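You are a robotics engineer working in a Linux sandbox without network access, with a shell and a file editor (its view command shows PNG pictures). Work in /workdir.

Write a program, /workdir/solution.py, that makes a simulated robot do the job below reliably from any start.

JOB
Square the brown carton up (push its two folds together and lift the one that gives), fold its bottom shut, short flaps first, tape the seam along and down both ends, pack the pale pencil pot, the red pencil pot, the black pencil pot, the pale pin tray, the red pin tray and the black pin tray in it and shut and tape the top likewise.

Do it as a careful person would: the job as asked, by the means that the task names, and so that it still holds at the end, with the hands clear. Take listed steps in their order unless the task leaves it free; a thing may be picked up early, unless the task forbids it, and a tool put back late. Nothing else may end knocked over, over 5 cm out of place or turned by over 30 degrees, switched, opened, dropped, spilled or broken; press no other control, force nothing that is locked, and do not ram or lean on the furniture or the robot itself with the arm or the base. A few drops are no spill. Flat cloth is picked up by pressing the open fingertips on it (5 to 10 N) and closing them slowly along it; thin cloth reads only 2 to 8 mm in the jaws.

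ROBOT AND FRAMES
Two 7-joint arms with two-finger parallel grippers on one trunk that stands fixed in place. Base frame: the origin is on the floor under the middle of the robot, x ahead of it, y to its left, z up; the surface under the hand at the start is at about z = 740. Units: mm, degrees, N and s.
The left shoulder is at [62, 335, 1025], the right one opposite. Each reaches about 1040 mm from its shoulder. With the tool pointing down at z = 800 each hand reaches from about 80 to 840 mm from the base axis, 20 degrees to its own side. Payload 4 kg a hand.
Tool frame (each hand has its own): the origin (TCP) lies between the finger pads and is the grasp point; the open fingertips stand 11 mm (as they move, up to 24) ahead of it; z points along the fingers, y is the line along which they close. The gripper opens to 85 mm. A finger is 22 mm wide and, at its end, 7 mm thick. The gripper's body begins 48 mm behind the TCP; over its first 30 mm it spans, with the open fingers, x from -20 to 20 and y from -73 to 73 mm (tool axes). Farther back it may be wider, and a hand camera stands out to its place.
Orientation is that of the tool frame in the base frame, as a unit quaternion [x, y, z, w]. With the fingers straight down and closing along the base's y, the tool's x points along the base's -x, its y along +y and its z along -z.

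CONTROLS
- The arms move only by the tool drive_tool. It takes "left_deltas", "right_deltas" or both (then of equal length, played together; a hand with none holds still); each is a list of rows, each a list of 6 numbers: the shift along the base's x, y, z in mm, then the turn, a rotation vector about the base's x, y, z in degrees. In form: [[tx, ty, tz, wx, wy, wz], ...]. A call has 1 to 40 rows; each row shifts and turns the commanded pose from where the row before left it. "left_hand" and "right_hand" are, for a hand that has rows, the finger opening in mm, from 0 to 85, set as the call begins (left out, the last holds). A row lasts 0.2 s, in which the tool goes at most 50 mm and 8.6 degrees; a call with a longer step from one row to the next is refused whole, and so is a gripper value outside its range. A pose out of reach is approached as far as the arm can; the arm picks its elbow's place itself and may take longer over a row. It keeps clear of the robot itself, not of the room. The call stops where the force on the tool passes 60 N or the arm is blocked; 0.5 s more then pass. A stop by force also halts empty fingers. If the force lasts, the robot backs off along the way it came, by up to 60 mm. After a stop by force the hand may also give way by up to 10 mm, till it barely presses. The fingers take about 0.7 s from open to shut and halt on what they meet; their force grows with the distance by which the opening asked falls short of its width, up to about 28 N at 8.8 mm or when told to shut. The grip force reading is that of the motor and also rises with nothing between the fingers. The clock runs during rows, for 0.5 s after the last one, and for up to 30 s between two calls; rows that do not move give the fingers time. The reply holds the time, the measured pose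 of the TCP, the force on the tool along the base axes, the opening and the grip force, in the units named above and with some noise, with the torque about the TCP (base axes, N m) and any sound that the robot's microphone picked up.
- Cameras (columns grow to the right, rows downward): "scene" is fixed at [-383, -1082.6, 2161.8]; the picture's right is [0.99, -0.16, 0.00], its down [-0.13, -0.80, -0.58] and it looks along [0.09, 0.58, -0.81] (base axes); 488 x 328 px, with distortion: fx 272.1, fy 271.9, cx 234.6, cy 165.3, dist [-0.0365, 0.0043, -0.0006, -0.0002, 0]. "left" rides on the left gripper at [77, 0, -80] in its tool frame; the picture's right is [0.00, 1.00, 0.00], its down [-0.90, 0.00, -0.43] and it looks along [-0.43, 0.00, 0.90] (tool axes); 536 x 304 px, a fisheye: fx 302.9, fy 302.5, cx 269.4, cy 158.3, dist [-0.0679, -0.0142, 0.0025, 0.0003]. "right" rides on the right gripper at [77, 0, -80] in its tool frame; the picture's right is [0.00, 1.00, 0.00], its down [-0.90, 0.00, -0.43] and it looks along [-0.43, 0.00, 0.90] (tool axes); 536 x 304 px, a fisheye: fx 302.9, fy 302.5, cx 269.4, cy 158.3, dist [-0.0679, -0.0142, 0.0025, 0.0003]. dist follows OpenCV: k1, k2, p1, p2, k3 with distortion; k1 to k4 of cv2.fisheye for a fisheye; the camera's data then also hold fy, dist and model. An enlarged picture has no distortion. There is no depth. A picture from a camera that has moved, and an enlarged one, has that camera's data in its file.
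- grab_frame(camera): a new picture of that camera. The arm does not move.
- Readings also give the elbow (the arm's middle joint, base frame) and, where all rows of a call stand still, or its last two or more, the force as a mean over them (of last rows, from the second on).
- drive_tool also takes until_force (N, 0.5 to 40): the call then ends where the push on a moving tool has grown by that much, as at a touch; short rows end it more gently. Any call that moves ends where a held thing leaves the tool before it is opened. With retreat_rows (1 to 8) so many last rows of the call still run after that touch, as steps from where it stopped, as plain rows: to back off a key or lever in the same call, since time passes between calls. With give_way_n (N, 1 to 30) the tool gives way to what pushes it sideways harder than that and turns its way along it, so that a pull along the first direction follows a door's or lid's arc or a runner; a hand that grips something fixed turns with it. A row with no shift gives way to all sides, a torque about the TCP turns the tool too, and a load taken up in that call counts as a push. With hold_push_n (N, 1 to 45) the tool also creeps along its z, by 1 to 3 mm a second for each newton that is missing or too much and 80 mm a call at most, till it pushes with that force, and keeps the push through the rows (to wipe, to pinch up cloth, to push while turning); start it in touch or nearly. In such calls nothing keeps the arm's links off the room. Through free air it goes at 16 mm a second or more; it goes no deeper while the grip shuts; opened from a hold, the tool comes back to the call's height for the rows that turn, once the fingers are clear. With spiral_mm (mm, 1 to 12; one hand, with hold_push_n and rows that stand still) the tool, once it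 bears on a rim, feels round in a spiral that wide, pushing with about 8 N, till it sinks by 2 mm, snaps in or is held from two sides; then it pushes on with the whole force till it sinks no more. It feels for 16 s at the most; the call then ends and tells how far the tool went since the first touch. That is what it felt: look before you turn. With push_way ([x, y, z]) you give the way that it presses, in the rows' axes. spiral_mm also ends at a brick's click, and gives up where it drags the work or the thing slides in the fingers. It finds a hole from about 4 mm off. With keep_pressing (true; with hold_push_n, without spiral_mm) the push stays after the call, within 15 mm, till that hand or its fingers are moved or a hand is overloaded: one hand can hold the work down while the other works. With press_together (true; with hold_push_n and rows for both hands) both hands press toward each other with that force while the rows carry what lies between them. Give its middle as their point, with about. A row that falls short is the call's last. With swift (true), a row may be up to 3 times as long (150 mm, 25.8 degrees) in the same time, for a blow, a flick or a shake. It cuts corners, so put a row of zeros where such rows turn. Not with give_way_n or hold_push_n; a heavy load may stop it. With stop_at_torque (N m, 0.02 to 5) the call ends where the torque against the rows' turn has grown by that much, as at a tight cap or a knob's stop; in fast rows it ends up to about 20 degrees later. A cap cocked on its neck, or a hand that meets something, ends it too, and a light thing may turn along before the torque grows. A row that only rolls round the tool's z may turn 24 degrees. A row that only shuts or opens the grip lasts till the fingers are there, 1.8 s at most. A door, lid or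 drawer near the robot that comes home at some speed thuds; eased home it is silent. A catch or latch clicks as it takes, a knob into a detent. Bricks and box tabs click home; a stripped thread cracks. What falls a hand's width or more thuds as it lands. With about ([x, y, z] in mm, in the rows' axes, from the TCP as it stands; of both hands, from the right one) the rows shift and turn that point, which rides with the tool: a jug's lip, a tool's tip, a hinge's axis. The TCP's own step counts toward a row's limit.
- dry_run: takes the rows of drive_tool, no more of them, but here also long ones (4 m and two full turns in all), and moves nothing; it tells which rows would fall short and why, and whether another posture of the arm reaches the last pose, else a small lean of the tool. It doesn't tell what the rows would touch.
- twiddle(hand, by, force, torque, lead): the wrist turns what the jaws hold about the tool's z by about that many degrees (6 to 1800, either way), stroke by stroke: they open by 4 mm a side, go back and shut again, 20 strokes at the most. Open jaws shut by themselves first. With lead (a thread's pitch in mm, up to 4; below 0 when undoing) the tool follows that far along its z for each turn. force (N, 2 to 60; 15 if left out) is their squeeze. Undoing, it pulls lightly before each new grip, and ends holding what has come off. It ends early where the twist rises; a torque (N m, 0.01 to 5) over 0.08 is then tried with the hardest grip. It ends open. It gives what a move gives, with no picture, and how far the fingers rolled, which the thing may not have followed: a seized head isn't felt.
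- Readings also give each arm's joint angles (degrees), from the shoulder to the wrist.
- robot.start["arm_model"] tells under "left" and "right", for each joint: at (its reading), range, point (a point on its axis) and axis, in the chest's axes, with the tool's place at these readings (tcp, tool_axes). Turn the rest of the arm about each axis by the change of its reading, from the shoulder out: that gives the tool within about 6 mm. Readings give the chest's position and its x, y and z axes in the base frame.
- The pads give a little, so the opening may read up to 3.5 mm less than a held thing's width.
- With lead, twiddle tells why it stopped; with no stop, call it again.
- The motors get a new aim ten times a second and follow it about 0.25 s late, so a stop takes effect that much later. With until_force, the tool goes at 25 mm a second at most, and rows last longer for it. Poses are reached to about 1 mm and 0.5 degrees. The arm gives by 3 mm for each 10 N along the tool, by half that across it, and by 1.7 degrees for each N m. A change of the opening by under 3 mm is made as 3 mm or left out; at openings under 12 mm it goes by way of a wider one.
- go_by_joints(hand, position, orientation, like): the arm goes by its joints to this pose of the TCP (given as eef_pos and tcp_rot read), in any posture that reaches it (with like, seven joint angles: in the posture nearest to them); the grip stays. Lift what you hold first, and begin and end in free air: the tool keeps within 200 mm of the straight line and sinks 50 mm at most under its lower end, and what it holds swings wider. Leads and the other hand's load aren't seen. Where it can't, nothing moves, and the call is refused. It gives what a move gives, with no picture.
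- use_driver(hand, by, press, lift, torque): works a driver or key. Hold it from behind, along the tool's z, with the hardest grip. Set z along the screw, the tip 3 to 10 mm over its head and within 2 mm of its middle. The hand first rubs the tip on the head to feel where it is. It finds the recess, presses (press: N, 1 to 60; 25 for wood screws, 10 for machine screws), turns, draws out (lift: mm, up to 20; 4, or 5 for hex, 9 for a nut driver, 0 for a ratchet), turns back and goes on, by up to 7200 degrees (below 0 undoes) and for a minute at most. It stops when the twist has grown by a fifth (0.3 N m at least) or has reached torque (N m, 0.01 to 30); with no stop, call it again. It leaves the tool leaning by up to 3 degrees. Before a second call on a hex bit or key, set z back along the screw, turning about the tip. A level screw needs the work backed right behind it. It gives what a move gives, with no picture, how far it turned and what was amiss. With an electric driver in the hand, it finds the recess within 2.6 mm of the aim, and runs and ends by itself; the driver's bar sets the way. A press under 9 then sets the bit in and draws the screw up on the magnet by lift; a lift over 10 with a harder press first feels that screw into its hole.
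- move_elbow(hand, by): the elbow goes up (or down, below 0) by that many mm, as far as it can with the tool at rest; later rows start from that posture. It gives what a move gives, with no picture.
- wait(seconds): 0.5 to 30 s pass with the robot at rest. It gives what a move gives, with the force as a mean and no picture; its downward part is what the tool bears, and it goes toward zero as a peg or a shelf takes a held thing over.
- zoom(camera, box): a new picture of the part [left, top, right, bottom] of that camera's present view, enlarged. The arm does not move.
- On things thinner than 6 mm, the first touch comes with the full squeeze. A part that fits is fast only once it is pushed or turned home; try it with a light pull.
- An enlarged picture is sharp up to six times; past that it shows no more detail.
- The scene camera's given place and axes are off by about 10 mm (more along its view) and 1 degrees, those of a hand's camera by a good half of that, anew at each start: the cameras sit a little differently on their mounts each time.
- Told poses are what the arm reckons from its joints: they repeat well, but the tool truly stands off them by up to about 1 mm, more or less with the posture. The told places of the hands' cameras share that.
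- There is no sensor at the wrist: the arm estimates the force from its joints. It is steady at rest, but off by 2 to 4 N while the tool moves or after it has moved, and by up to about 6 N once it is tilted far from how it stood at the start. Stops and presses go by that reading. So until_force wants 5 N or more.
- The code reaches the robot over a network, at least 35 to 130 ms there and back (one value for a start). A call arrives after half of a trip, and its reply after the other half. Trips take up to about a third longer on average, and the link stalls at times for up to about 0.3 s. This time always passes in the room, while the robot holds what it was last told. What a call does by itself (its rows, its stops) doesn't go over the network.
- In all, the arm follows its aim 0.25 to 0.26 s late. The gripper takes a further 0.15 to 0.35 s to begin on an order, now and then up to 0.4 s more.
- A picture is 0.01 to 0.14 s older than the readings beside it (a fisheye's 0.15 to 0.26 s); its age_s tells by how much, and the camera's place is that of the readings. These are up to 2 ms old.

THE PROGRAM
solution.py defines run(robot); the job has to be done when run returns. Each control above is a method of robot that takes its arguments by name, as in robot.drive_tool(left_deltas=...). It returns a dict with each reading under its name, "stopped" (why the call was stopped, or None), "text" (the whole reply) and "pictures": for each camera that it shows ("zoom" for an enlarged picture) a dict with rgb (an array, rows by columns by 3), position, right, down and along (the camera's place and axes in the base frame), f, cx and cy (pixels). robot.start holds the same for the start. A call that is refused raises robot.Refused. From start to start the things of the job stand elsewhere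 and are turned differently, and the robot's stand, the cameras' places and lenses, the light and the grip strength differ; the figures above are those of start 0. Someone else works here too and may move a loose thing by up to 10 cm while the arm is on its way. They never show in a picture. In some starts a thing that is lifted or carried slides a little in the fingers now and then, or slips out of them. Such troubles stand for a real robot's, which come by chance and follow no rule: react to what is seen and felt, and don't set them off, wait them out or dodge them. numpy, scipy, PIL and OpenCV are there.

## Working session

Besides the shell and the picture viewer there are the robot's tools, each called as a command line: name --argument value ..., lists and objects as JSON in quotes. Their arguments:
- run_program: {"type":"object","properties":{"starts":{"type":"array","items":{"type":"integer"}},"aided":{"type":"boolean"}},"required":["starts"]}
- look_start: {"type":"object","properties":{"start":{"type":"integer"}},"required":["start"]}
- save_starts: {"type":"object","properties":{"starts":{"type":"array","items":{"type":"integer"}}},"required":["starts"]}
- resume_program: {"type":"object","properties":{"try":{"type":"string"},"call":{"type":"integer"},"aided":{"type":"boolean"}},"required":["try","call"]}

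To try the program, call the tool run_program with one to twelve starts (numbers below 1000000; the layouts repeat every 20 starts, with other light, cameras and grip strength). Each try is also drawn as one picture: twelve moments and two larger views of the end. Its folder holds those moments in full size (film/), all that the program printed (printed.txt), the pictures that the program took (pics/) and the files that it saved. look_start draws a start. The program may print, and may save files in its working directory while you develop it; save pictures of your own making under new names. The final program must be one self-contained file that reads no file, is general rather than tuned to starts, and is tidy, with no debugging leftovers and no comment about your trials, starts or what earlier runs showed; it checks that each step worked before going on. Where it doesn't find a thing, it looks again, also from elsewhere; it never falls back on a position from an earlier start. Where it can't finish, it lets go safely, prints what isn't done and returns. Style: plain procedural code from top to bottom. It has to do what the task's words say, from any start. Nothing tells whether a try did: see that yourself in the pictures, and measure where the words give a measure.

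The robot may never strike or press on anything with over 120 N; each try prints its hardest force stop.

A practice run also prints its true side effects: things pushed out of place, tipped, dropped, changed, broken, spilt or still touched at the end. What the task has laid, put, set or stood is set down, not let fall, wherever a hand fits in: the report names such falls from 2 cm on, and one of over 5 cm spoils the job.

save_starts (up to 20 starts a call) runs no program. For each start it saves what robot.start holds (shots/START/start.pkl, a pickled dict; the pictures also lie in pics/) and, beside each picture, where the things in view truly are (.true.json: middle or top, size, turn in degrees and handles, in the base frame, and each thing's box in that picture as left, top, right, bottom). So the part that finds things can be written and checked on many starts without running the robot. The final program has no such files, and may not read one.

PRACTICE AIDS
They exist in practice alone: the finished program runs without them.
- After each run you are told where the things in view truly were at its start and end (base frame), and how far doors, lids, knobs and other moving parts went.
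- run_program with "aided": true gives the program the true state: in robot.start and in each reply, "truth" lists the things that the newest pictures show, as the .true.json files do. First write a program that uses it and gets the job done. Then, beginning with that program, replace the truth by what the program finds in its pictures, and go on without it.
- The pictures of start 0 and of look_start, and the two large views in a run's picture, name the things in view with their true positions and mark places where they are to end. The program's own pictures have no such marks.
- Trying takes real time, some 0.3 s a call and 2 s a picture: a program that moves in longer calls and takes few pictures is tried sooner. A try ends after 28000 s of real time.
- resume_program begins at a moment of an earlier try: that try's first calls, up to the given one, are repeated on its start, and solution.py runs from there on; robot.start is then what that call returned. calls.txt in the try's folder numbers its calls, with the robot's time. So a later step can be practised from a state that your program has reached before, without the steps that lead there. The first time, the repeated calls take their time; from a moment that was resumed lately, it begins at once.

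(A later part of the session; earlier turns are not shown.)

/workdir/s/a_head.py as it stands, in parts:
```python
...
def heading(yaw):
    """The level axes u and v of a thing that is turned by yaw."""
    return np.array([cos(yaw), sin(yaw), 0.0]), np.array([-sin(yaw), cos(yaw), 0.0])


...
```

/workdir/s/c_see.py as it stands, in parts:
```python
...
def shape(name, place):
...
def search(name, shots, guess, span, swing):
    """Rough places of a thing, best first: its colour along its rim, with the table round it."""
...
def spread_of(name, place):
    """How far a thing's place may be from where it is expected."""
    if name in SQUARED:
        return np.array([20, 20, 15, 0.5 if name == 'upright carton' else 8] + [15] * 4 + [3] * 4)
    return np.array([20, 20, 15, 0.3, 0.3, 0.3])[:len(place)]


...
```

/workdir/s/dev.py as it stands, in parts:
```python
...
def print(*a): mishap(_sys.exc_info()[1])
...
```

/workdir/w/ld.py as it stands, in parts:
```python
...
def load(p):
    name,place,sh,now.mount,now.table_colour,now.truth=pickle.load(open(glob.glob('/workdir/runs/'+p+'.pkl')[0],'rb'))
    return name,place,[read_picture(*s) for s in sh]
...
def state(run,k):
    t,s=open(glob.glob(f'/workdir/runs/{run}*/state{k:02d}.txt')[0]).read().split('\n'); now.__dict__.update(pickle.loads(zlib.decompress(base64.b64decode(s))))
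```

```bash
cd /workdir; sed -n 401,760p s/e_job.py; cat s/dev.py
```

```text
    def leaning(angle, camera_side):
        return tool_axes(-UP * cos(angle) + u * sin(angle), camera_side)

    def short(hand, angle, stand_off=0, lean=-22):
        point, normal = flap_face(top + 26 * v, SIDE[hand] * u, True, angle,
                                  np.interp(angle, [55, 90], [64, 42 if hand == 'left' else 66]))
        point = point + normal * (1.5 + stand_off)
        if hand == 'left':
            return touching(point, normal, leaning(35, -u))
        return touching(point, normal, leaning(lean, v), 85, 1)

    def long(hand, angle, press=0):
        """A push on its face would shove the light carton along, so a long flap is taken down by its edge."""
        out = SIDE[hand] * v
        point, _ = flap_face(top + (-68 if hand == 'left' else 45) * u, out, False, angle,
                             FLAP - np.interp(angle, [10, 35, 70], [7, 2.5, 0]))
        point = point + (1.5 * abs(sin(angle)) - press) * UP + np.interp(angle, [0, 60, 90], [2, 3, 18]) * out
        return touching(point, UP, leaning(35, v)) if hand == 'left' else touching(point, UP, leaning(0, v), 85)

    def fold_long(hand, start):
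        over = shifted(long(hand, start), 28 * UP)
        move({hand: [raised(hand, now.aim[hand], over[0][2]), over]}, step=25)
        move({hand: [long(hand, start)]}, step=5, give=12)
        stopped = move({hand: [long(hand, angle) for angle in np.linspace(start, 90, 18)] + [long(hand, 90, 8)]},
                       step=8, rest=3, give=15, touch=35)
        report('fold', None, 0, [])
        if not stopped and force_on(hand)[2] < 3 or pose_of(hand)[0][2] > long(hand, 90)[0][2] + 6:
            raise Failed('a long flap has not come down')
    begin = min(left, right, 0)
    travel({hand: [shifted(short(hand, begin, 22), 70 * UP), short(hand, 95, lean=0), long(hand, 0), long(hand, 90)]
            for hand in HANDS}, 85)
    top, u, v = check_still(name, HANDS)
    set_fingers('left', 0)
    now.outcomes = [(name, with_flaps(name, *angles)) for angles in ((48, 48, near, far), (88, 88, 50, 50))]
    if max(near, far) < 30:
        descend({hand: [short(hand, begin, 22)] for hand in HANDS})
        move({hand: [short(hand, angle) for angle in np.linspace(begin - 5, 95, 16)] + [short(hand, 95, lean=0)]
              for hand in HANDS}, step=8, swing=4, give=12)
    fold_long('left', near)
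    fold_long('right', far)
    move({hand: [shifted(now.aim[hand], 90 * UP)] for hand in HANDS}, step=12)
    if look_at_flaps(name, 88, 88, 50, 50).min() < 25:
        raise Failed('the flaps have sprung open')
    now.places[name][4:6] = 88


def spread_long_flaps():
    """Bend both long flaps outward, so that a hand gets down between them."""
    name = 'upright carton'
    top, u, v = top_of(name)

    def inside(hand, angle):
        point, normal = flap_face(top, SIDE[hand] * v, False, angle, 66)
        return touching(point - 1.5 * normal, -normal, tool_axes(-UP * cos(30) - SIDE[hand] * u * sin(30), -v))
    travel({hand: [shifted(inside(hand, 22), 70 * UP), inside(hand, -42)] for hand in HANDS}, 0)
    top, u, v = check_still(name, HANDS)
    move({hand: [inside(hand, 22)] for hand in HANDS}, step=15)
    move({hand: [inside(hand, angle) for angle in np.linspace(15, -42, 12)] for hand in HANDS}, step=8, rest=2, give=12)
    move({hand: [inside(hand, -25), inside(hand, 0), shifted(inside(hand, 0), 60 * UP)] for hand in HANDS}, step=12)
    if look_at_flaps(name, 0, 0, -16, -16)[2:].max() > -5:
        raise Failed('a long flap has not stayed out')


# ---------------------------------------------------------------- taping

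def tape_is_on(name):
    """Whether the tape shows all along the seam and well down both ends."""
    look_for([(name, with_flaps(name, 90, 90, 90, 90))], (300, -30, 350))
    top, u, v = top_of(name)
    seam = np.any([tape_shows(shot, top + 2 * UP + between(-102 * u, 102 * u, 30), v) for shot in now.shots], axis=0)
    ends = taped_ends(name, now.places[name], now.shots)
    report('tape', np.array([seam.mean(), *ends]), 0, [])
    return seam.mean() > 0.9 and ends.min() > 0.75


def lay_tape(name):
    """One strip: up the right end, along the seam and down the left end, where it is torn off."""
    top, u, v = top_of(name)

    def on_wall(*where):
        return roller_on_wall(top, u, now.grip, *where)

    def on_top(*where):
        return roller_on_top(top, u, now.grip, *where)

    def roll(*poses, step=5):
        move({'right': poses}, step=step, swing=4, rest=2, give=20)
        report('roll', None, now.last['text'].count('rip,'), [])
        if gap_of('right') > 28:
            raise Failed('the tape gun has twisted in the fingers')

    def raise_elbow():
        """At its highest the elbow keeps the forearm off the mast."""
        for _ in range(2):
            command('move_elbow', hand='right', by=200)

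    def press(pose_at, normal):
        """Set the roller down with the force that lays tape. Returns the stand-off at which it has it."""
        free, stand_off = force_on('right'), 0
        for count in range(6):
            roll(pose_at(stand_off), step=3)
            missing = 8 - (force_on('right') - free) @ normal
            if abs(missing) < 1.5 + 0.3 * count:
                return stand_off
            stand_off -= np.clip(missing, -5, 5) * (1 if missing > 6 else 0.6)
        raise Failed('the roller does not find the carton')

    if apart(now.places['tape gun'], now.gun_parking) > 30:
        slide_gun(handy_place())
    grip_gun(50)
    carry_gun(taping_path(name, now.places[name])[:2])
    command('move_elbow', hand='right', by=80)
    check_grip()
    straddle, steady = steadying_poses(name, now.places[name])
    travel({'left': [shifted(straddle, 90 * UP), straddle, shifted(straddle, 40 * UP), shifted(steady, 40 * UP), steady]}, 80)
    top, u, v = check_still(name, ['left'])
    now.outcomes = [(name, with_flaps(name, 90, 90, 90, 90))]
    move({'left': [shifted(straddle, -17 * UP)]}, step=7, give=25)

    move({'right': [on_wall(1, -LEG, 0, 20)]}, step=25)
    roll(on_wall(1, -LEG, 0, 7))
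    stand_off = press(lambda s: on_wall(1, -LEG, 8, s), u)
    roll(on_wall(1, -6, 8, stand_off))
    roll(on_top(110, 120, 0, 6), on_top(104, 118, 0, 6), step=3)
    stand_off = press(lambda s: on_top(104, 118, 8, s), UP)
    roll(on_top(0, 118, 8, stand_off))

    move({'left': [shifted(straddle, 40 * UP)]}, {'left': 85}, step=10)
    move({'left': [shifted(steady, 40 * UP), shifted(steady, 8 * UP)]}, {'left': 0}, step=20, give=25)
    move({'left': [shifted(steady, -17 * UP)]}, step=4, give=25)
    roll(*[on_top(0, pitch, 2, stand_off) for pitch in np.linspace(118, 40, 12)], step=45)
    raise_elbow()
    check_grip()
    for along in (0, -50):
        roll(on_top(along, 40, 8, stand_off), on_top(along - 51, 39, 8, stand_off))
        raise_elbow()
    roll(on_wall(-1, 8, 0, 2), on_wall(-1, 0, 0, 2), step=3)
    stand_off = press(lambda s: on_wall(-1, -8, 8, s - 6), -u)
    roll(on_wall(-1, -LEG, 8, stand_off - 6))
    roll(on_wall(-1, -LEG, 0, 10), on_wall(-1, -LEG, 0, 95), step=8)

    move({'left': [shifted(steady, 40 * UP)]}, step=10, give=25)
    move({'left': [shifted(steady, 200 * UP + [0, 150, 0])]}, give=np.inf)
    move({'right': [on_wall(-1, 50, 0, 70)]}, step=25)
    carry_gun([on_top(170, 100, 0, 35)])
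    put_gun_down(now.gun_parking)


def tape_seam(name):
    if not (now.outcomes and tape_is_on(name)):
        lay_tape(name)
        if not tape_is_on(name):
            raise Failed('the tape does not cover the seam and both ends')
    if apart(now.places['tape gun'], now.gun_parking) > 30:
        bring_gun(now.gun_parking)


# ---------------------------------------------------------------- packing

def lower(hand, put):
    """Lower a pot or tray to its pose, feeling round for a way where it catches. Returns whether it stands."""
    for count, nudge in enumerate([(0, 0), (0, 0), (-6, 0), (6, 0), (0, -6), (0, 6), *product((-9, 9), (-6, 6))]):
        goal = shifted(put, put[1] @ [*nudge, 0])
        move({hand: [shifted(goal, UP * (now.aim[hand][0][2] - goal[0][2]))]}, step=5, give=10)
        move({hand: [shifted(goal, -4 * UP)]}, step=5, rest=1, touch=6, give=10)
        report('put', None, pose_of(hand)[0][2] - put[0][2], [])
        if pose_of(hand)[0][2] < put[0][2] + (26 if count else 8):
            return True
        move({hand: [shifted(now.aim[hand], 8 * UP)]}, step=5, give=10)
    return False


def shift_item(name):
    """Take a pot or tray by one of its walls and set it down in the carton, or on its way there."""
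    choice = []

    def path():
        return item_path(name, *choice[1:])

    def approach():
        choice[:] = packing_choice(name)
        stand_by(other(choice[0]))
        return {choice[0]: path()}
    come_near(name, approach, 24, height=1020)
    hand, _, goal = choice
    move({hand: [shifted(path()[1], 52 * UP)]}, step=20, rest=1)
    if not glance(name, [hand], 8):
        raise Failed(f'the {name} is no longer under the hand')
    if move({hand: path()[1:2]}, step=5, rest=1, touch=8):
        if name in now.fallen:
            now.places[name] = np.r_[now.places[name], UPSIDE_DOWN]
            return
        raise Failed('something is in the way of the fingers')
    take(name, hand, (2, 9))
    move({hand: path()[2:-1]}, step=30, rest=1)
    expected = now.places[carton()]
    if goal is None and glance(carton(), [hand], 16):
        now.places[carton()] = expected
    above, put = path()[-2:]
    move({hand: [above]})
    if not lower(hand, put):
        raise Failed(f'the {name} does not go down into its place')
    now.held, now.places = None, others(name) | ({} if goal is None else {name: goal})
    set_fingers(hand, 15)
    move({hand: [shifted(now.aim[hand], 25 * UP)]}, step=8)
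    move({hand: [above]}, step=25)


def tip_item(name):
    """Give a pot or tray that has fallen over a quarter turn toward standing open side up."""
    hand, goal, leans, flip = tipping_choice(name)
    stand_by(other(hand))
    come_near(name, lambda: {hand: tipping_path(name, goal, leans, flip)}, 72, height=1020)
    path = tipping_path(name, goal, leans, flip)
    descend({hand: path[1:2]})
    take(name, hand, (27, 56))
    move({hand: path[2:-1]}, step=25, swing=6)
    move({hand: [shifted(path[-1], -4 * UP)]}, step=5, rest=1, touch=6, give=10)
    now.held, place = None, tipped(goal, leans)
    set_fingers(hand, 72)
    move({hand: path[-2:-1]}, step=15)
    opening = turn(UP, place[2]) @ spin(place[3:]) @ UP
    if leans[0] != leans[1]:
        place = place[:3] if opening[2] > 0.5 else np.r_[place[:2], np.degrees(np.arctan2(*opening[1::-1])), ON_SIDE]
    now.places[name] = place
    look_at(name)


def pack(name):
    for _ in range(9):
        if len(now.places[name]) > 3:
            tip_item(name)
        else:
            shift_item(name)
        if name not in now.places:
            return
    raise Failed(f'the {name} does not get into the carton')


# ---------------------------------------------------------------- the job

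def let_go():
    """Let go of what is held, which then has to be looked for."""
    now.lost, now.held, now.lost_at = now.held, None, pose_of(now.holder)[0]
    set_fingers(now.holder, round(gap_of(now.holder) + 20))


def put_back():
    """Lower what is held, by feel, where it was taken from."""
    hand, name = now.holder, now.held
    position, rotation = now.taken_at if name in ITEMS else (now.taken_at[0], now.aim[hand][1])
    move({hand: [raised(hand, (position, rotation), 1090)]}, step=25, give=np.inf)
    if name in ITEMS:
        move({hand: [(position + 50 * UP, rotation)]}, step=25, give=np.inf)
    move({hand: [(position - 12 * UP, rotation)]}, step=5, touch=7, give=20)
    let_go()


def withdraw():
    """After a mishap: give way to whatever presses, set down what is held, and take the hands up and aside."""
    if now.held == 'tape gun' and now.aim['right'][0][2] < GUN_HEIGHT + 10:
        let_go()
    for hand in HANDS:
        push = force_on(hand) * [1, 1, 0]
        if np.linalg.norm(push) > 7:
            move({hand: [shifted(now.aim[hand], 20 * unit(push))]}, step=8, give=np.inf)
    for hand in HANDS:
        move({hand: [shifted(now.aim[hand], 40 * UP)]}, step=10, give=np.inf)
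        move({hand: [raised(hand, now.aim[hand], 1090)]}, step=25, rest=1, give=np.inf)
        now.aim[hand] = pose_of(hand)
    if now.held:
        stand_by(other(now.holder))
    if now.held == 'tape gun' and now.grip:
        with suppress(Failed):
            put_gun_down(now.gun_parking)
    if now.held:
        put_back()
    for hand in sorted(HANDS, key=lambda hand: SIDE[hand] * now.aim[hand][0][1] > 0):
        stand_by(hand)


def look_again():
    """Find the carton as it was, or as the step that went wrong may have left it, and what has been lost."""
    look_for([(carton(), now.places[carton()])] + now.outcomes)
    if now.lost:
        now.fallen.add(now.lost)
        place = now.places[now.lost]
        now.places[now.lost] = np.r_[(place[:2] + now.lost_at[:2]) / 2, place[2]]
        look_at(now.lost)
        now.lost = None
    recover_gun()


def attempt(what, step):
    """Do a step, over again where it goes wrong. Returns whether it is done."""
    now.outcomes = []
    for count in range(5):
        try:
            if count:
                withdraw()
                look_again()
            step()
            return True
        except (Failed, now.robot.Refused) as trouble:
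            print(f'Trouble while trying to {what}: {trouble}')
    return False


def begin(robot):
    now.robot, now.last, now.held, now.lost = robot, robot.start, None, None
    now.aim = {hand: pose_of(hand) for hand in HANDS}
    now.mount = {hand: np.zeros(6) for hand in HANDS}
    now.table_colour, now.fallen = {}, set()
    read_arms(robot.start)


STEPS = [('find the things', survey),
         ('make room for the carton', park_gun),
         ('square the carton up', square_up),
         ('stand it bottom up', stand_bottom_up),
         ('fold its bottom shut', lambda: fold_flaps('inverted carton')),
         ('tape its bottom', lambda: tape_seam('inverted carton')),
         ('stand it upright', stand_upright),
         ('open its top', spread_long_flaps),
         *[(f'pack the {name}', lambda name=name: pack(name)) for name in ITEMS],
         ('fold its top shut', lambda: fold_flaps('upright carton')),
         ('tape its top', lambda: tape_seam('upright carton')),
         ('put the tape gun back', lambda: bring_gun(home_place()))]


def run(robot):
    begin(robot)
    for done, (what, step) in enumerate(STEPS):
        if not attempt(what, step):
            print('Not done:', '; '.join(what for what, _ in STEPS[done:]))
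            break
    with suppress(Failed, robot.Refused):
        withdraw()


import pickle, base64, traceback, time as _time, zlib
np.set_printoptions(precision=1, suppress=True, linewidth=200)
def log(s): open('log.txt', 'a').write(s + '\n')
def truths():
    return {t['name'].replace('brown carton ', '').replace('brown carton', 'carton'): t for t in getattr(now, 'truth', [])}
def report(name, place, sure, shots, solids=None):
    T = truths(); s = ''
    if name in ITEMS or name == 'tape gun':
        t = T.get('red tape gun' if name == 'tape gun' else name)
        if t: per = 90 if 'pot' in name else 360 if 'gun' in name else 180; s = 'err %s' % np.r_[place[:2] - t['centre'][:2], (place[2] - t['yaw'] + per / 2) % per - per / 2]
    elif name in SQUARED:
        ws = [np.array(T[w]['centre']) for w in ('left wall', 'right wall') if w in T]
        if len(ws) == 2: s = 'err %s' % (carton_frame(name, place)[0] - (ws[0] + ws[1]) / 2)
        s += ' ' + ' '.join(f"{n.replace(' flap','').replace('bottom','B').replace('top','T').replace(' wall','W').replace(' ','')[0]}{n.split()[1][0]}={v['now']:.0f}" for n, v in sorted(T.items(), key=lambda e: e[0].split()[1:2]) if 'now' in v and n not in ('back wall', 'right wall'))
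    elif name == 'grip' and 'red tape gun' in T:
        t = T['red tape gun']; p, R = pose_of('right'); g = now.grip[0] + place[:3], spin(place[3:]) @ now.grip[1]; Rg = R @ g[1].T; pg = p - Rg @ g[0]
        s = 'true centre %s handle %s' % (Rg.T @ (t['centre'] - pg), Rg.T @ (t['handles'][0] - pg) - [-93.4, -17, 0])
    elif place is None: s = 'F %s %s' % (force_on('left'), force_on('right'))
    log('  %.0f %s %s %.2f %s' % (now.last['time'], name, '' if place is None else place.round().astype(int) if len(place) > 6 else place, sure, s))
    if shots:
        now.count += 1; ims = []
        for shot in shots:
            im = np.ascontiguousarray(shot.picture['rgb'][:, :, ::-1]); so = solids or shape(name, place)
            w, n = outline(so, shot)
            for q in project(shot, w @ np.vstack(so)): cv2.circle(im, tuple(q.round().astype(int).tolist()), 0, (0, 255, 255), -1)
            ims.append(im)
        cv2.imwrite('v%03d_%s.png' % (now.count, name.replace(' ', '_')), np.hstack(ims))
        pickle.dump((name, place, [(s.hand, s.picture, s.hands) for s in shots], now.mount, now.table_colour, now.truth), open('v%03d.pkl' % now.count, 'wb'))
def shoot(hand):
    r = now.robot.grab_frame(camera=hand)
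    if now.truth_time != now.last['time']: now.truth, now.truth_time = [], now.last['time']
    now.truth = now.truth + r.get('truth', [])
    hands = {h: (pose_of(h), gap_of(h)) for h in HANDS}
    shot = read_picture(hand, r['pictures'][hand], hands)
    return shot
KEEP = ('fallen', 'mount', 'table_colour', 'places', 'table_edges', 'gun_home', 'gun_parking', 'held', 'holder', 'taken_at', 'grip', 'load', 'packing_place', 'lie')
def run(robot):
    begin(robot); now.scene = SNAP and robot.grab_frame(camera="scene")["pictures"]["scene"]; now.count = 0; now.truth = []; now.truth_time = -1
    if STATE: now.__dict__.update(pickle.loads(zlib.decompress(base64.b64decode(STATE))))
    exec(PATCH)
    for i, (what, step) in list(enumerate(STEPS))[FIRST:LAST]:
        t0 = _time.process_time(); log('%d %s t %.1f' % (i, what, now.last['time']))
        try:
            if not attempt(what, step): _print('GAVE UP at', i, what); return
        except Exception:
            mishap(_sys.exc_info()[1], True); return
        open('state%02d.txt' % (i + 1), 'w').write('%s\n%s' % (now.last['time'], base64.b64encode(zlib.compress(pickle.dumps({k: getattr(now, k) for k in KEEP if hasattr(now, k)}))).decode()))
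    if LAST > 17: withdraw(); _print('DONE', now.last['time'])
import sys as _sys
class Enough(Exception): pass
def mishap(trouble, last=False):
    tb = traceback.extract_tb(_sys.exc_info()[2]); now.mishaps = getattr(now, 'mishaps', 0) + 1
    s = ' '.join(['%.0f' % now.last['time'], '>'.join('%s:%d' % (f.name, f.lineno) for f in tb[1:] if f.name not in ('attempt', '<lambda>')), str(trouble)[:110], *[l[:150] for l in now.last['text'].split('\n') if 'reach' in l or 'heard' in l]])
    _print(s); log('!! ' + s)
    if now.mishaps >= MISHAPS and not last: raise Enough()
_print = print
def print(*a): mishap(_sys.exc_info()[1])
JOINTS = True
_command = command
def command(control, **arguments):
    try: stopped = _command(control, **arguments)
    except now.robot.Refused as e:
        open('trace.txt', 'a').write('%.1f REFUSED %s %s %s\n' % (now.last['time'], arguments.get('hand'), np.round(arguments.get('like', 0)), str(e)[:60])); raise
    f = _sys._getframe(1)
    while f.f_code.co_name in ('move', 'set_fingers', 'roll', 'command', 'travel', 'descend', 'press', 'change_posture', '<genexpr>'): f = f.f_back
    T = {t['name'].replace('brown carton ', '').replace('brown carton', 'carton'): t for t in now.last.get('truth', [])}
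    s = '%.1f %s:%d' % (now.last['time'], f.f_code.co_name, f.f_lineno - f.f_code.co_firstlineno)
    for h in HANDS:
        if h + '_deltas' in arguments or arguments.get('hand') == h or stopped: s += ' %s%s F%s g%.0f' % (h[0].upper(), pose_of(h)[0].round().astype(int), force_on(h).round().astype(int), gap_of(h)) + (' J%s E%s' % (np.round(now.last[h + '_joint angles']).astype(int), np.round(now.last[h + '_elbow']).astype(int)) if JOINTS else '')
    s += ' |' + ' '.join(f"{n.split()[0][0]}{n.split()[1][0]}={v['now']:.0f}" for n, v in sorted(T.items(), key=lambda e: e[0].split()[1:2]) if 'now' in v and n not in ('back wall', 'right wall'))
    for n in ('carton', now.held and now.held.replace('tape gun', 'red tape gun')):
        if n in T: s += ' %s y%.0f t%.0f' % (np.round(T[n]['centre']).astype(int), T[n]['yaw'], T[n]['tilt'])
    s += ''.join(' ' + l for l in now.last['text'].split('\n') if l.startswith('heard')) + (' STOP ' + stopped[:60] if stopped else '')
    open('trace.txt', 'a').write(' '.join(s.split()) + '\n')
    if f.f_code.co_name in SNAP:
        X = next((np.r_[p[:2], 860] for n, p in now.places.items() if 'carton' in n)); p = now.scene
        d = X - p['position']; x, y, z = d @ p['right'], d @ p['down'], d @ p['along']; u, v = p['cx'] + p['f'] * x / z, p['cy'] + p['f'] * y / z; h = 260 * p['f'] / np.linalg.norm(d)
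        r = now.robot.zoom(camera='scene', box=[int(u - h), int(v - h), int(u + h), int(v + h)])
        cv2.imwrite('z%06.1f.png' % now.last['time'], r['pictures']['zoom']['rgb'][:, :, ::-1])
    return stopped
```

```bash
cd /workdir; cat w/ld.py; cat w/t17.py; cat w/tr.sh; cat runs/083_start74/printed.txt; tail -40 runs/083_start74/log.txt | cut -c1-170
```

```text
import pickle,sys,glob
src=''.join(open(f'/workdir/s/{f}.py').read() for f in ('a_head','b_move','c_see','d_plan','e_job'))
exec(compile(src,'s','exec'))
np.set_printoptions(precision=2,suppress=True,linewidth=200)
now.held=now.lost=None
def load(p):
    name,place,sh,now.mount,now.table_colour,now.truth=pickle.load(open(glob.glob('/workdir/runs/'+p+'.pkl')[0],'rb'))
    return name,place,[read_picture(*s) for s in sh]
import zlib,base64,time
read_arms(pickle.load(open('/workdir/shots/3/start.pkl','rb')))
def state(run,k):
    t,s=open(glob.glob(f'/workdir/runs/{run}*/state{k:02d}.txt')[0]).read().split('\n'); now.__dict__.update(pickle.loads(zlib.decompress(base64.b64decode(s))))
from ld import *
state('083_start74',5); now.lost='tape gun'
for v in ('v029*','v033*','v037*'):
    name,place,shots=load('083_start74/'+v)
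    g=np.array([484,-636,25,-89,-16,-16.])
    print(v,len(shots),[p[:3].round() for p in search(name,shots,g,280,180)])
    print('  true',fit(lambda p: shape(name,p),np.array([584,-662,96,-89,-16,-16.]),spread_of(name,g),shots,(12,8,4,3)))
#!/bin/bash
# tr.sh from to [j|f|jf]
f=$(ls -d /workdir/runs/* | tail -1); [ -n "$RUN" ] && f=$(ls -d /workdir/runs/$RUN)
awk -v a=${1:-0} -v b=${2:-99999} '$1>=a && $1<=b' $f/trace.txt | { [[ $3 == *j* ]] && cat || sed 's/ J\[[^]]*\] E\[[^]]*\]//g'; } | { [[ $3 == *f* ]] && cat || sed -E 's/[a-z][bt]=[-0-9]+ ?//g'; } | sed 's/\[ /[/g' | cut -c1-260
252 tape_seam:1746>lay_tape:1706>carry_gun:1464>move:289>check_hold:262 the tape gun has slipped out of the fingers
323 tape_seam:1746>lay_tape:1706>carry_gun:1464>move:289>check_hold:262 the tape gun has slipped out of the fingers
396 tape_seam:1746>lay_tape:1706>carry_gun:1464>move:289>check_hold:262 the tape gun has slipped out of the fingers
471 tape_seam:1746>lay_tape:1706>carry_gun:1464>move:289>check_hold:262 the tape gun has slipped out of the fingers
568 look_again:1884>look_at:1302>look_for:1296 the tape gun is not to be found
GAVE UP at 5 tape its bottom
  297 tape gun [ 471.9 -618.4   28.5] 0.97 err [-1.1 -0.4  0.5]
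  297 tape gun [ 471.9 -618.4   28.5] 0.97 err [-1.1 -0.4  0.5]
  312 tape gun [ 472.4 -618.3   28.7] 0.97 err [-0.6 -0.3  0.7]
  315 tape gun [ 473.6 -617.5   29.2] 0.87 err [0.6 0.5 1.2]
  320 height [  70  -89  103  102 -131  -42 -119] 980.82 
!! 323 tape_seam:1746>lay_tape:1706>carry_gun:1464>move:289>check_hold:262 the tape gun has slipped out of the fingers
  359 inverted carton [ 435 -323  -82    0   88   88   49   46    0    1    3    2] 0.95 err [ 0.2 -1.5  0. ] lb=87 rb=87 fb=50 bb=47 lt=0 lw=90
  359 inverted carton [ 435 -323  -82    0   88   88   49   46    0    1    3    2] 0.95 err [ 0.2 -1.5  0. ] lb=87 rb=87 fb=50 bb=47 lt=0 lw=90
  369 tape gun [ 463.3 -625.2   24.9] 0.98 err [-1.7 -0.2 -0.1]
  369 tape gun [ 463.3 -625.2   24.9] 0.98 err [-1.7 -0.2 -0.1]
  386 tape gun [ 464.5 -625.1   25.1] 0.95 err [-0.5 -0.1  0.1]
  388 tape gun [ 465.3 -624.7   25.5] 0.84 err [0.3 0.3 0.5]
  394 height [  68  -87  106  105 -131  -37 -122] 960.82 
!! 396 tape_seam:1746>lay_tape:1706>carry_gun:1464>move:289>check_hold:262 the tape gun has slipped out of the fingers
  429 inverted carton [ 435 -323  -82    0   88   88   49   46    0    1    3    2] 0.96 err [ 0.1 -1.7  0. ] lb=87 rb=87 fb=50 bb=47 lt=0 lw=90
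  429 inverted carton [ 435 -323  -82    0   88   88   49   46    0    1    3    2] 0.96 err [ 0.1 -1.7  0. ] lb=87 rb=87 fb=50 bb=47 lt=0 lw=90
  440 tape gun [ 462.4 -625.6   25.1] 0.95 err [-1.6 -0.6  0.1]
  440 tape gun [ 462.4 -625.6   25.1] 0.95 err [-1.6 -0.6  0.1]
  456 tape gun [ 463.9 -625.5   25.2] 0.95 err [-0.1 -0.5  0.2]
  459 tape gun [ 464.7 -624.7   25.7] 0.88 err [0.7 0.3 0.7]
  465 height [  68  -87  105  105 -131  -38 -121] 960.82 
!! 471 tape_seam:1746>lay_tape:1706>carry_gun:1464>move:289>check_hold:262 the tape gun has slipped out of the fingers
  508 inverted carton [ 435 -323  -82    0   88   88   49   46    0    2    3    2] 0.96 err [ 0.1 -1.6  0. ] lb=87 rb=87 fb=50 bb=47 lt=0 lw=90
  508 inverted carton [ 435 -323  -82    0   88   88   49   46    0    2    3    2] 0.96 err [ 0.1 -1.6  0. ] lb=87 rb=87 fb=50 bb=47 lt=0 lw=90
  518 tape gun [ 592.9 -650.1   82.9] 0.34 err [  7.9  11.9 -13.1]
  518 tape gun [ 590.7 -639.1 -108.3  180.    -0.    -0. ] 0.46 err [  5.7  22.9 155.7]
  518 tape gun [ 618.8 -635.8 -100.9   90.    -5.     5. ] 0.44 err [ 33.8  26.2 163.1]
  518 tape gun [ 582.1 -641.3  -95.6  -89.   -16.   -16. ] 0.51 err [ -2.9  20.7 168.4]
  518 tape gun [ 582.1 -641.3  -95.6  -89.   -16.   -16. ] 0.51 err [ -2.9  20.7 168.4]
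  540 tape gun [ 565.7 -656.9   93.2] 0.33 err [-19.3   5.1  -2.8]
  540 tape gun [ 615.  -638.9   90.6  180.     0.     0. ] 0.36 err [30.  23.1 -5.4]
  540 tape gun [ 589.  -660.5   93.6   90.    -5.     5. ] 0.37 err [ 4.   1.5 -2.4]
  540 tape gun [ 582.8 -663.6   95.8  -88.9  -16.   -16. ] 0.76 err [-2.2 -1.6 -0.2]
  540 tape gun [ 582.8 -663.6   95.8  -88.9  -16.   -16. ] 0.76 err [-2.2 -1.6 -0.2]
  568 tape gun [ 604.2 -669.5   74.3] 0.15 
  568 tape gun [ 595.  -632.2   95.6  180.     0.    -0. ] 0.14 
  568 tape gun [ 581.5 -656.8   96.6   90.    -5.     5. ] 0.29 
  568 tape gun [ 575.  -584.8  -85.3  -89.   -16.   -16. ] 0.29 
  568 tape gun [ 581.5 -656.8   96.6   90.    -5.     5. ] 0.29 
!! 568 look_again:1884>look_at:1302>look_for:1296 the tape gun is not to be found
```

```bash
cd /workdir; cat runs/083_start70/printed.txt; grep -n "^10 " -A45 runs/083_start70/log.txt | cut -c1-170; ls runs/083_start70 | head -80 | tr '\n' ' '
```

```text
689 pack:1829>shift_item:1790>move:289>check_hold:262 the red pencil pot has slipped out of the fingers heard: thud
823 pack:1829>shift_item:1790>move:289>check_hold:262 the black pencil pot has slipped out of the fingers heard: thud
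868 pack:1829>shift_item:1783 the black pencil pot is no longer under the hand
923 pack:1827>tip_item:1810>descend:311 something is in the way of the fingers
962 pack:1827>tip_item:1810>descend:311 something is in the way of the fingers
1004 pack:1827>tip_item:1810>descend:311 something is in the way of the fingers
GAVE UP at 10 pack the black pencil pot
119:10 pack the black pencil pot t 761.3
120-  778 black pencil pot [470.6 386.5  66.7] 1.00 err [-0.4 -0.5 -0.3]
121-  779 black pencil pot [470.1 386.2  66.8] 1.00 err [-0.9 -0.8 -0.2]
122-  795 put  1.80 F [-0.6 -0.7  1.2] [-1.4 -0.4 -1.1]
123-  812 black pencil pot [419.5 -19.3  66.9] 1.00 err [-0.5 -0.3 -0.1]
124-  814 black pencil pot [420.  -19.4  67. ] 1.00 err [ 0.  -0.4  0. ]
125-!! 823 pack:1829>shift_item:1790>move:289>check_hold:262 the black pencil pot has slipped out of the fingers heard: thud
126-  844 upright carton [ 416 -338  -91   -1    0    1  -13  -17   90   90   90   90] 0.99 err [0.7 0.7 0. ] lb=90 lt=0 rt=-0 bt=-14 ft=-19 lw=89
127-  844 upright carton [ 416 -338  -91   -1    0    1  -13  -17   90   90   90   90] 0.99 err [0.7 0.7 0. ] lb=90 lt=0 rt=-0 bt=-14 ft=-19 lw=89
128-  858 black pencil pot [ 424.2 -181.5 -108.5] 0.96 err [ 0.2 -0.5  0.5]
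129-  858 black pencil pot [ 424.2 -181.5 -108.5] 0.96 err [ 0.2 -0.5  0.5]
130-  867 black pencil pot [ 423.5 -182.7 -108.4] 1.00 err [-0.5 -1.7  0.6]
131-  868 black pencil pot [ 322.3 -150.6   -0. ] 0.63 err [-101.7   30.4   19. ]
132-!! 868 pack:1829>shift_item:1783 the black pencil pot is no longer under the hand
133-  890 upright carton [ 416 -338  -91   -1    1    1  -13  -17   90   90   90   90] 0.99 err [0.6 0.6 0. ] rb=90 lt=0 rt=-0 bt=-14 ft=-19 lw=89
134-  890 upright carton [ 416 -338  -91   -1    1    1  -13  -17   90   90   90   90] 0.99 err [0.6 0.6 0. ] rb=90 lt=0 rt=-0 bt=-14 ft=-19 lw=89
135-  903 black pencil pot [ 423.3 -182.1  -19.3] 1.00 err [-0.7 -1.1 -0.3]
136-  908 black pencil pot [ 423.4 -182.2  -17.9] 0.98 err [-0.6 -1.2  1.1]
137-  909 black pencil pot [ 424.  -181.6  -17.7] 1.00 err [ 0.  -0.6  1.3]
138-  922 black pencil pot [ 427.6 -182.4  -18.8    0.   180.    -0. ] 0.98 err [ 3.6 -1.4  0.2]
139-!! 923 pack:1827>tip_item:1810>descend:311 something is in the way of the fingers
140-  942 upright carton [ 420 -336  -93   -1    0    1  -13  -17   90   90   90   90] 0.98 err [0.7 0.4 0. ] rb=90 rt=-0 lt=-1 bt=-14 ft=-19 lw=89
141-  942 upright carton [ 420 -336  -93   -1    0    1  -13  -17   90   90   90   90] 0.98 err [0.7 0.4 0. ] rb=90 rt=-0 lt=-1 bt=-14 ft=-19 lw=89
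142-  961 black pencil pot [ 424.5 -181.9  -18.7    0.   180.1   -0. ] 1.00 err [ 0.5 -0.9  0.3]
143-!! 962 pack:1827>tip_item:1810>descend:311 something is in the way of the fingers
144-  983 upright carton [ 420 -333  -96   -1    2    1  -13  -17   90   90   90   90] 0.99 err [0.6 0.7 0. ] rb=90 rt=-0 lt=1 bt=-14 ft=-19 lw=89
145-  983 upright carton [ 420 -333  -96   -1    2    1  -13  -17   90   90   90   90] 0.99 err [0.6 0.7 0. ] rb=90 rt=-0 lt=1 bt=-14 ft=-19 lw=89
146-  1002 black pencil pot [ 423.3 -180.3  -16.7   -0.   180.    -0. ] 1.00 err [-0.7 -0.3  0.3]
147-!! 1004 pack:1827>tip_item:1810>descend:311 something is in the way of the fingers
calls.txt film film.png log.txt pics printed.txt solution.py state01.txt state02.txt state03.txt state04.txt state05.txt state06.txt state07.txt state08.txt state09.txt state10.txt trace.txt v001.pkl v001_tape_gun.png v002.pkl v002_tape_gun.png v003.pkl v003_tape_gun.png v004.pkl v004_flat_carton.png v005.pkl v005_flat_carton.png v006.pkl v006_flat_carton.png v007.pkl v007_flat_carton.png v008.pkl v008_lying_carton.png v009.pkl v009_flat_carton.png v010.pkl v010_lying_carton.png v011.pkl v011_inverted_carton.png v012.pkl v012_lying_carton.png v013.pkl v013_inverted_carton.png v014.pkl v014_inverted_carton.png v015.pkl v015_inverted_carton.png v016.pkl v016_tape_gun.png v017.pkl v017_tape_gun.png v018.pkl v018_grip.png v019.pkl v019_inverted_carton.png v020.pkl v020_grip.png v021.pkl v021_grip.png v022.pkl v022_tape_gun.png v023.pkl v023_inverted_carton.png v024.pkl v024_inverted_carton.png v025.pkl v025_lying_carton.png v026.pkl v026_upright_carton.png v027.pkl v027_lying_carton.png v028.pkl v028_inverted_carton.png v029.pkl v029_lying_carton.png v030.pkl v030_lying_carton.png v031.pkl v031_upright_carton.png 
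```

```bash
cd /workdir/w; cat > t18.py <<'E'
from ld import *
state('083_start74',5); now.lost='tape gun'
def refine(name,shots,place):
    place, sure = fit(lambda p: shape(name, p), place, spread_of(name, place), shots, (12, 8, 4, 3)); return place,sure
for v in ('v029*','v033*'):
    name,place,shots=load('083_start74/'+v)
    for lie in LIES['tape gun'][1:]:
        g=np.r_[484,-636,25,lie]
        t=time.time()
        c=search(name,shots,g,280,180)
        r=[refine(name,shots,p) for p in c]
        best=max(r,key=lambda e:e[1])[0]
        print(v,lie,[(p[:3].round(),round(s,2)) for p,s in r],time.time()-t)
        r=[refine(name,shots,np.r_[best[:2]+l*heading(best[2])[0][:2],best[2]+h,best[3:]]) for l in (-80,-40,0,40,80) for h in (0,180)]
        print('   ',[(p[:3].round(),round(s,2)) for p,s in r],time.time()-t)
E
OMP_NUM_THREADS=1 python3 t18.py; ls ../runs/083_start74/v029* ../runs/083_start74/v033*
```

```text
v029* (90, -5, 5) [(array([ 597., -596.,   90.]), np.float64(0.3)), (array([ 619., -635., -101.]), np.float64(0.44)), (array([ 583., -662.,   97.]), np.float64(0.46))] 2.9151906967163086
    [(array([ 591., -740.,   95.]), np.float64(0.49)), (array([ 600., -754.,  284.]), np.float64(0.37)), (array([ 585., -688.,   98.]), np.float64(0.31)), (array([ 581., -702.,  281.]), np.float64(0.35)), (array([ 583., -663.,   97.]), np.float64(0.42)), (array([ 578., -656.,  282.]), np.float64(0.28)), (array([ 588., -646.,   95.]), np.float64(0.48)), (array([ 573., -599.,  278.]), np.float64(0.29)), (array([ 572., -600.,  103.]), np.float64(0.15)), (array([ 573., -590.,  278.]), np.float64(0.37))] 10.975341558456421
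v029* (-89, -16, -16) [(array([ 583., -663.,   96.]), np.float64(0.84)), (array([ 582., -641.,  -96.]), np.float64(0.51)), (array([ 582., -638.,  -96.]), np.float64(0.41))] 2.8568952083587646
    [(array([ 581., -728.,   98.]), np.float64(0.44)), (array([ 599., -760.,  284.]), np.float64(0.46)), (array([ 583., -684.,   96.]), np.float64(0.68)), (array([ 578., -703.,  282.]), np.float64(0.25)), (array([ 583., -663.,   96.]), np.float64(0.83)), (array([ 577., -677.,  276.]), np.float64(0.26)), (array([ 583., -663.,   96.]), np.float64(0.84)), (array([ 584., -622.,  266.]), np.float64(0.26)), (array([ 581., -598.,   97.]), np.float64(0.2)), (array([ 582., -586.,  265.]), np.float64(0.28))] 8.358573913574219
v033* (90, -5, 5) [(array([ 589., -661.,   94.]), np.float64(0.36)), (array([ 597., -623.,   91.]), np.float64(0.33)), (array([ 575., -621.,  -79.]), np.float64(0.36))] 3.191128969192505
    [(array([ 578., -550.,  -81.]), np.float64(0.38)), (array([ 545., -557.,  106.]), np.float64(0.31)), (array([ 574., -590.,  -79.]), np.float64(0.29)), (array([ 558., -591.,  103.]), np.float64(0.16)), (array([ 574., -613.,  -79.]), np.float64(0.32)), (array([ 590., -632.,   94.]), np.float64(0.31)), (array([ 579., -655.,  -79.]), np.float64(0.34)), (array([ 582., -662.,   97.]), np.float64(0.45)), (array([ 580., -699.,  -79.]), np.float64(0.25)), (array([ 590., -690.,   95.]), np.float64(0.4))] 12.563991785049438
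v033* (-89, -16, -16) [(array([ 583., -664.,   96.]), np.float64(0.76)), (array([ 587., -639., -102.]), np.float64(0.29)), (array([ 580., -664.,  -84.]), np.float64(0.28))] 3.3678219318389893
    [(array([ 586., -728.,   97.]), np.float64(0.35)), (array([ 600., -763.,  284.]), np.float64(0.57)), (array([ 584., -692.,   96.]), np.float64(0.54)), (array([ 581., -703.,  282.]), np.float64(0.2)), (array([ 583., -664.,   96.]), np.float64(0.79)), (array([ 581., -664.,  276.]), np.float64(0.3)), (array([ 583., -664.,   96.]), np.float64(0.69)), (array([ 578., -619.,  275.]), np.float64(0.22)), (array([ 587., -586.,   94.]), np.float64(0.26)), (array([ 574., -587.,  276.]), np.float64(0.32))] 11.371755599975586
../runs/083_start74/v029.pkl
../runs/083_start74/v029_tape_gun.png
../runs/083_start74/v033.pkl
../runs/083_start74/v033_tape_gun.png
```

```bash
cd /workdir/runs/083_start74; python3 -c "
import cv2,numpy as np
a=cv2.imread('v029_tape_gun.png'); b=cv2.imread('v033_tape_gun.png')
cv2.imwrite('/workdir/w/o.png',np.hstack([a,b]))"
```

```text
(no output)
```

View /workdir/w/o.png

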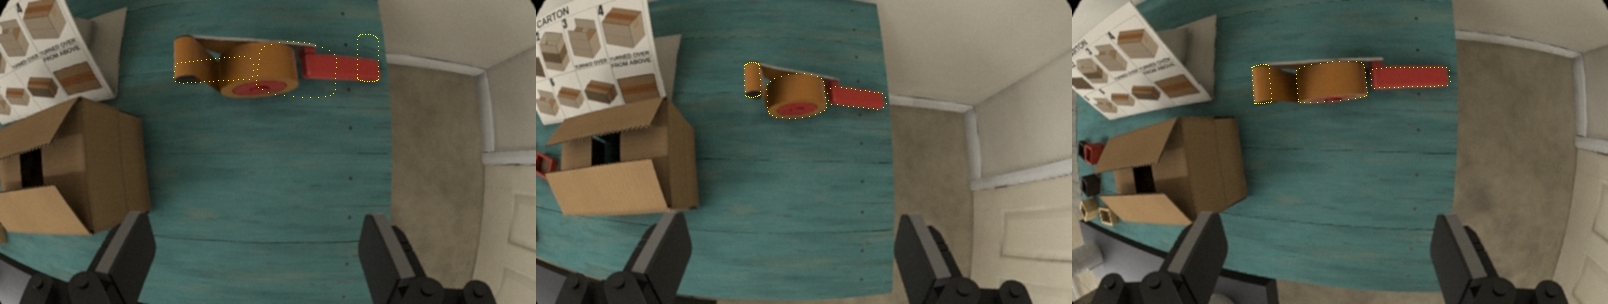

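```bash
cd /workdir/runs; for b in $(ls | cut -c1-3 | uniq -c | awk '$1>=4{print $2}' | tail -5); do for d in ${b}_*; do n=$(grep -c slipped $d/printed.txt); echo "$d slips $n: $(grep slipped $d/printed.txt | sed -E 's/^([0-9]+) .*the (.*) has slipped.*/\1 \2/' | tr '\n' ',') | $(tail -1 $d/printed.txt | cut -c1-40)"; done; done | grep -v "slips 0"; ls | cut -c1-3 | uniq -c | awk '$1>=4' | tail -5
```

```text
073_start0 slips 1: 610 red pencil pot, | 814 print:1651>mishap:1649 
073_start1 slips 1: 348 tape gun, | 540 print:1651>mishap:1649  right hand o
073_start18 slips 1: 340 tape gun, | 541 print:1651>mishap:1649  right hand o
074_start12 slips 1: 773 black pencil pot, | DONE 1246.1
074_start18 slips 1: 267 tape gun, | GAVE UP at 5 tape its bottom
074_start3 slips 1: 263 tape gun, | DONE 1333.4
074_start9 slips 2: 281 tape gun,1156 tape gun, | DONE 1278.0
078_start23 slips 3: 653 pale pencil pot,877 red pin tray,1125 tape gun, | DONE 1384.2
078_start25 slips 2: 591 pale pencil pot,906 red pin tray, | DONE 1291.0
078_start27 slips 1: 908 black pin tray, | DONE 1204.0
078_start28 slips 1: 263 tape gun, | DONE 1407.5
078_start34 slips 1: 324 tape gun, | DONE 1301.1
078_start36 slips 2: 654 red pencil pot,1212 tape gun, | DONE 1530.9
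081_start52 slips 1: 1102 tape gun, | DONE 1350.9
083_start69 slips 2: 315 tape gun,972 red pin tray, | DONE 1390.4
083_start70 slips 2: 689 red pencil pot,823 black pencil pot, | GAVE UP at 10 pack the black pencil pot
083_start74 slips 4: 252 tape gun,323 tape gun,396 tape gun,471 tape gun, | GAVE UP at 5 tape its bottom
083_start77 slips 3: 301 tape gun,378 tape gun,1365 tape gun, | DONE 1606.5
083_start78 slips 2: 389 tape gun,1088 tape gun, | DONE 1399.3
     12 073
     12 074
     12 078
     12 081
     12 083
```

```bash
cd /workdir/runs; for d in 07[348]_* 08[13]_*; do grep slipped $d/printed.txt | grep -v "tape gun" | while read t rest; do echo -n "$d $t: "; awk -v t=$t '$1>t-14 && $1<=t+0.6' $d/trace.txt | sed -E 's/ J\[[^]]*\] E\[[^]]*\]//g; s/[a-z][btw]=[-0-9]+ ?//g; s/\[ +/[/g; s/ F\[[^]]*\]//g; s/STOP.*/STOP/' | tail -2 | cut -c1-120 | tr '\n' ' '; echo; grep -A14 "^!! $t " $d/log.txt | grep -E "pot|tray" | grep -v '!!' | tail -n +1 | awk '{k=$1} k!=p{if(l)print l} {l=$0;p=k} END{print l}' | head -1 | cut -c1-110; done; done
```

```text
073_start0 610: 605.2 take:3 R[377 32 814] g6 |[543 -378 790] y-90 t90 610.1 shift_item:18 L[341 699 1100] g85 R[475 -322 1019] g0 |[543 -378 790] y-90 t90 [333 -193 770] y65 t85 STOP 
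  662 red pencil pot [470.3 -77.4 -79.9] 0.40 err [139.3 114.6  41.1]
074_start12 773: 770.8 take:3 R[608 102 815] g6 |[553 -321 790] y-79 t90 772.7 shift_item:22 L[340 701 1100] g85 R[567 61 900] g0 |[553 -321 790] y-79 t90 [613 106 775] y85 t0 STOP 
  810 black pencil pot [621.1 104.5 175.4  -0.   90.   -0. ] 0.60 err [ 8.1 -1.5  0.4]
078_start23 653: 650.4 take:3 R[403 16 814] g6 |[528 -304 790] y-80 t90 653.1 shift_item:22 L[340 700 1100] g15 R[416 -82 954] g0 |[528 -304 790] y-80 t90 [431 -79 775] y-32 t0 STOP 
  690 pale pencil pot [430.5 -79.2 148.3] 1.00 err [-0.5 -0.2  0.3]
078_start23 877: 874.6 take:3 R[345 230 780] g6 | [528 -304 790] y-80 t90 877.3 shift_item:22 L[340 700 1100] g85 R[378 49 866] g0 |[528 -304 790] y-80 t90 [364 147 757] y152 t0 heard: thud STOP 
  937 red pin tray [363.5 145.9 -27.8] 1.00 err [-0.5 -1.1  0.2]
078_start25 591: 589.8 take:3 L[516 377 814] g6 |[505 -208 790] y-70 t90 591.0 shift_item:22 L[512 377 899] g0 R[340 -700 1099] g85 |[505 -208 790] y-70 t90 [498 363 775] y46 t0 STOP 
  628 pale pencil pot [498.4 363.7 -44.1] 1.00 err [ 0.4  0.7 -0.1]
078_start25 906: 902.9 take:3 R[420 115 778] g6 |[505 -208 790] y-70 t90 905.7 shift_item:22 L[340 700 1101] g85 R[423 4 947] g0 |[505 -208 790] y-70 t90 [460 14 757] y-30 t0 STOP 
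  940 red pin tray [460.5  14.4 -29.9] 1.00 err [0.5 0.4 0.1]
078_start27 908: 904.1 take:3 R[394 1 778] g6 |[533 -252 790] y-71 t90 907.6 shift_item:22 L[339 700 1099] g15 R[422 -149 984] g0 |[533 -252 790] y-71 t90 [436 -106 757] y93 t0 heard: thud ST 
  943 black pin tray [ 436.2 -106.5  -86.6] 1.00 err [ 0.2 -0.5  0.4]
078_start36 654: 652.0 take:3 R[401 192 815] g6 |[541 -247 790] y-70 t90 654.0 shift_item:22 L[340 702 1100] g85 R[411 118 900] g0 |[541 -247 790] y-70 t90 [337 145 766] y-16 t90 STOP 
  686 red pencil pot [336.6 144.2 -43.3   0.   90.    0. ] 1.00 err [ -0.4  -0.8 -27.3]
083_start69 972: 968.9 take:3 R[377 183 780] g6 |[518 -211 790] y-70 t90 972.5 shift_item:22 L[340 700 1099] g15 R[404 1 941] g0 |[518 -211 790] y-70 t90 [387 19 757] y-170 t0 heard: thud STOP 
  1006 red pin tray [ 385.7   18.9 -169.9] 1.00 err [-1.3 -0.1  0.1]
083_start70 689: 685.8 take:3 R[461 223 814] g6 | [498 -338 790] y-91 t90 689.3 shift_item:22 L[339 700 1100] g85 R[437 -79 899] g0 |[498 -338 790] y-91 t90 [452 16 775] y85 t0 heard: thud STOP 
  720 red pencil pot [452.7  16.1 174.8] 1.00 err [ 0.7  0.1 -0.2]
083_start70 823: 819.4 take:3 R[425 3 815] g6 |[498 -338 790] y-91 t90 823.3 shift_item:22 L[340 700 1099] g15 R[436 -221 1021] g0 |[498 -338 790] y-91 t90 [424 -181 775] y71 t0 heard: thud S 
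  858 black pencil pot [ 424.2 -181.5 -108.5] 0.96 err [ 0.2 -0.5  0.5]
```

```bash
cd /workdir; RUN=083_start70 w/tr.sh 860 925 | cut -c1-150; grep -n "UPSIDE_DOWN" s/*.py; grep -l "180\." runs/0[78]*/log.txt | head; grep -nE "^ *8(5[89]|6[0-9])\.|85[0-9]\.[0-9]" runs/083_start70/calls.txt | head -20; grep -E " 823\.3| 819\.4| 761\.3" runs/083_start70/calls.txt | cut -c1-100
```

```text
865.2 go_by_joints:3 R[401 -179 1020] F[0 -1 0] g85 |lw=89 [498 -338 790] y-91 t90
866.7 come_near:4 R[401 -179 914] F[0 -1 1] g24 |lw=89 [498 -338 790] y-91 t90
868.3 shift_item:13 R[400 -179 866] F[0 -2 -1] g24 |lw=89 [498 -338 790] y-91 t90
870.2 withdraw:9 L[340 699 1140] F[2 -1 -1] g85 |lw=89 [498 -338 790] y-91 t90
871.1 withdraw:10 L[340 699 1140] F[2 -1 -2] g85 |lw=89 [498 -338 790] y-91 t90
872.7 withdraw:9 R[400 -179 907] F[-1 -1 -1] g24 |lw=89 [498 -338 790] y-91 t90
875.0 withdraw:10 R[400 -179 1090] F[0 -1 -1] g24 |lw=89 [498 -338 790] y-91 t90
875.8 stand_by:4 L[340 699 1140] F[2 -1 -1] g85 |lw=89 [498 -338 790] y-91 t90
877.0 go_by_joints:3 L[340 701 1100] F[0 -1 0] g85 |lw=89 [498 -338 790] y-91 t90
878.1 stand_by:4 L[340 699 1101] F[0 0 -2] g85 |lw=89 [498 -338 790] y-91 t90
878.9 stand_by:4 R[400 -179 1090] F[0 0 -1] g24 |lw=89 [498 -338 790] y-91 t90
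883.2 stand_by:4 R[340 -701 1100] F[-2 -1 -2] g24 |[498 -338 790] y-91 t90
884.0 shoot_from:2 L[340 699 1101] F[0 0 -1] g85 R[340 -700 1100] F[-2 -1 -2] g24 |[498 -338 790] y-91 t90
889.3 shoot_from:2 L[354 -177 1106] F[0 -2 -1] g85 R[351 -498 1106] F[-1 -2 0] g85 |lw=89 [498 -338 790] y-91 t90
890.3 shoot_from:5 L[354 -177 1106] F[0 -2 -1] g85 R[351 -499 1106] F[-1 -2 0] g85 |lw=89 [498 -338 790] y-91 t90
892.1 stand_by:4 L[354 -177 1106] F[0 -2 -1] g85 |lw=89 [498 -338 790] y-91 t90
897.3 stand_by:4 L[340 700 1100] F[0 -1 1] g85 |[498 -338 790] y-91 t90
898.1 come_near:4 R[351 -498 1106] F[0 -1 0] g85 |[498 -338 790] y-91 t90
901.9 go_by_joints:3 R[345 -146 1019] F[0 -2 -1] g85 |lw=89 [498 -338 790] y-91 t90
903.4 come_near:4 R[345 -146 914] F[0 -2 0] g24 |lw=89 [498 -338 790] y-91 t90
905.5 come_near:4 R[346 -147 1020] F[-1 0 -1] g24 |lw=89 [498 -338 790] y-91 t90
907.6 come_near:4 R[447 -186 915] F[0 0 1] g24 |lw=89 [498 -338 790] y-91 t90
909.1 shift_item:13 R[448 -186 867] F[0 0 0] g24 |lw=89 [498 -338 790] y-91 t90
911.8 shift_item:16 L[340 699 1101] F[1 -1 1] g85 R[447 -185 831] F[0 0 2] g24 |lw=89 [498 -338 790] y-91 t90 STOP stopped in row 9 (right hand): the 
917.7 come_near:4 R[448 -185 1020] F[0 -2 0] g24 |lw=89 [498 -338 790] y-91 t90
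921.6 come_near:4 R[424 -181 902] F[-3 -1 7] g78 |lw=89 [501 -334 801] y-92 t90
923.1 tip_item:6 L[340 699 1101] F[0 0 1] g85 R[425 -180 899] F[-2 -1 6] g77 |lw=89 [501 -333 803] y-92 t90 STOP stopped in row 4 (right hand): the fo
924.7 withdraw:9 L[339 700 1140] F[0 0 -1] g85 |lw=89 [501 -334 802] y-92 t90
s/a_head.py:47:ON_SIDE, ON_LONG_SIDE, UPSIDE_DOWN = (0, 90, 0), (90, 0, 0), (0, 180, 0)
s/e_job.py:592:            now.places[name] = np.r_[now.places[name], UPSIDE_DOWN]
runs/074_start3/log.txt
runs/074_start6/log.txt
runs/075_start6/log.txt
runs/078_start25/log.txt
runs/078_start26/log.txt
runs/078_start28/log.txt
runs/078_start34/log.txt
runs/078_start36/log.txt
runs/079_start28/log.txt
runs/081_start52/log.txt
330:330 850.0 s drive_tool
331:331 850.8 s drive_tool
332:332 855.6 s go_by_joints
333:333 856.8 s drive_tool
334:334 857.7 s drive_tool
335:335 857.8 s grab_frame
336:336 859.2 s drive_tool
288 761.3 s drive_tool
314 819.4 s drive_tool
315 823.3 s drive_tool
```

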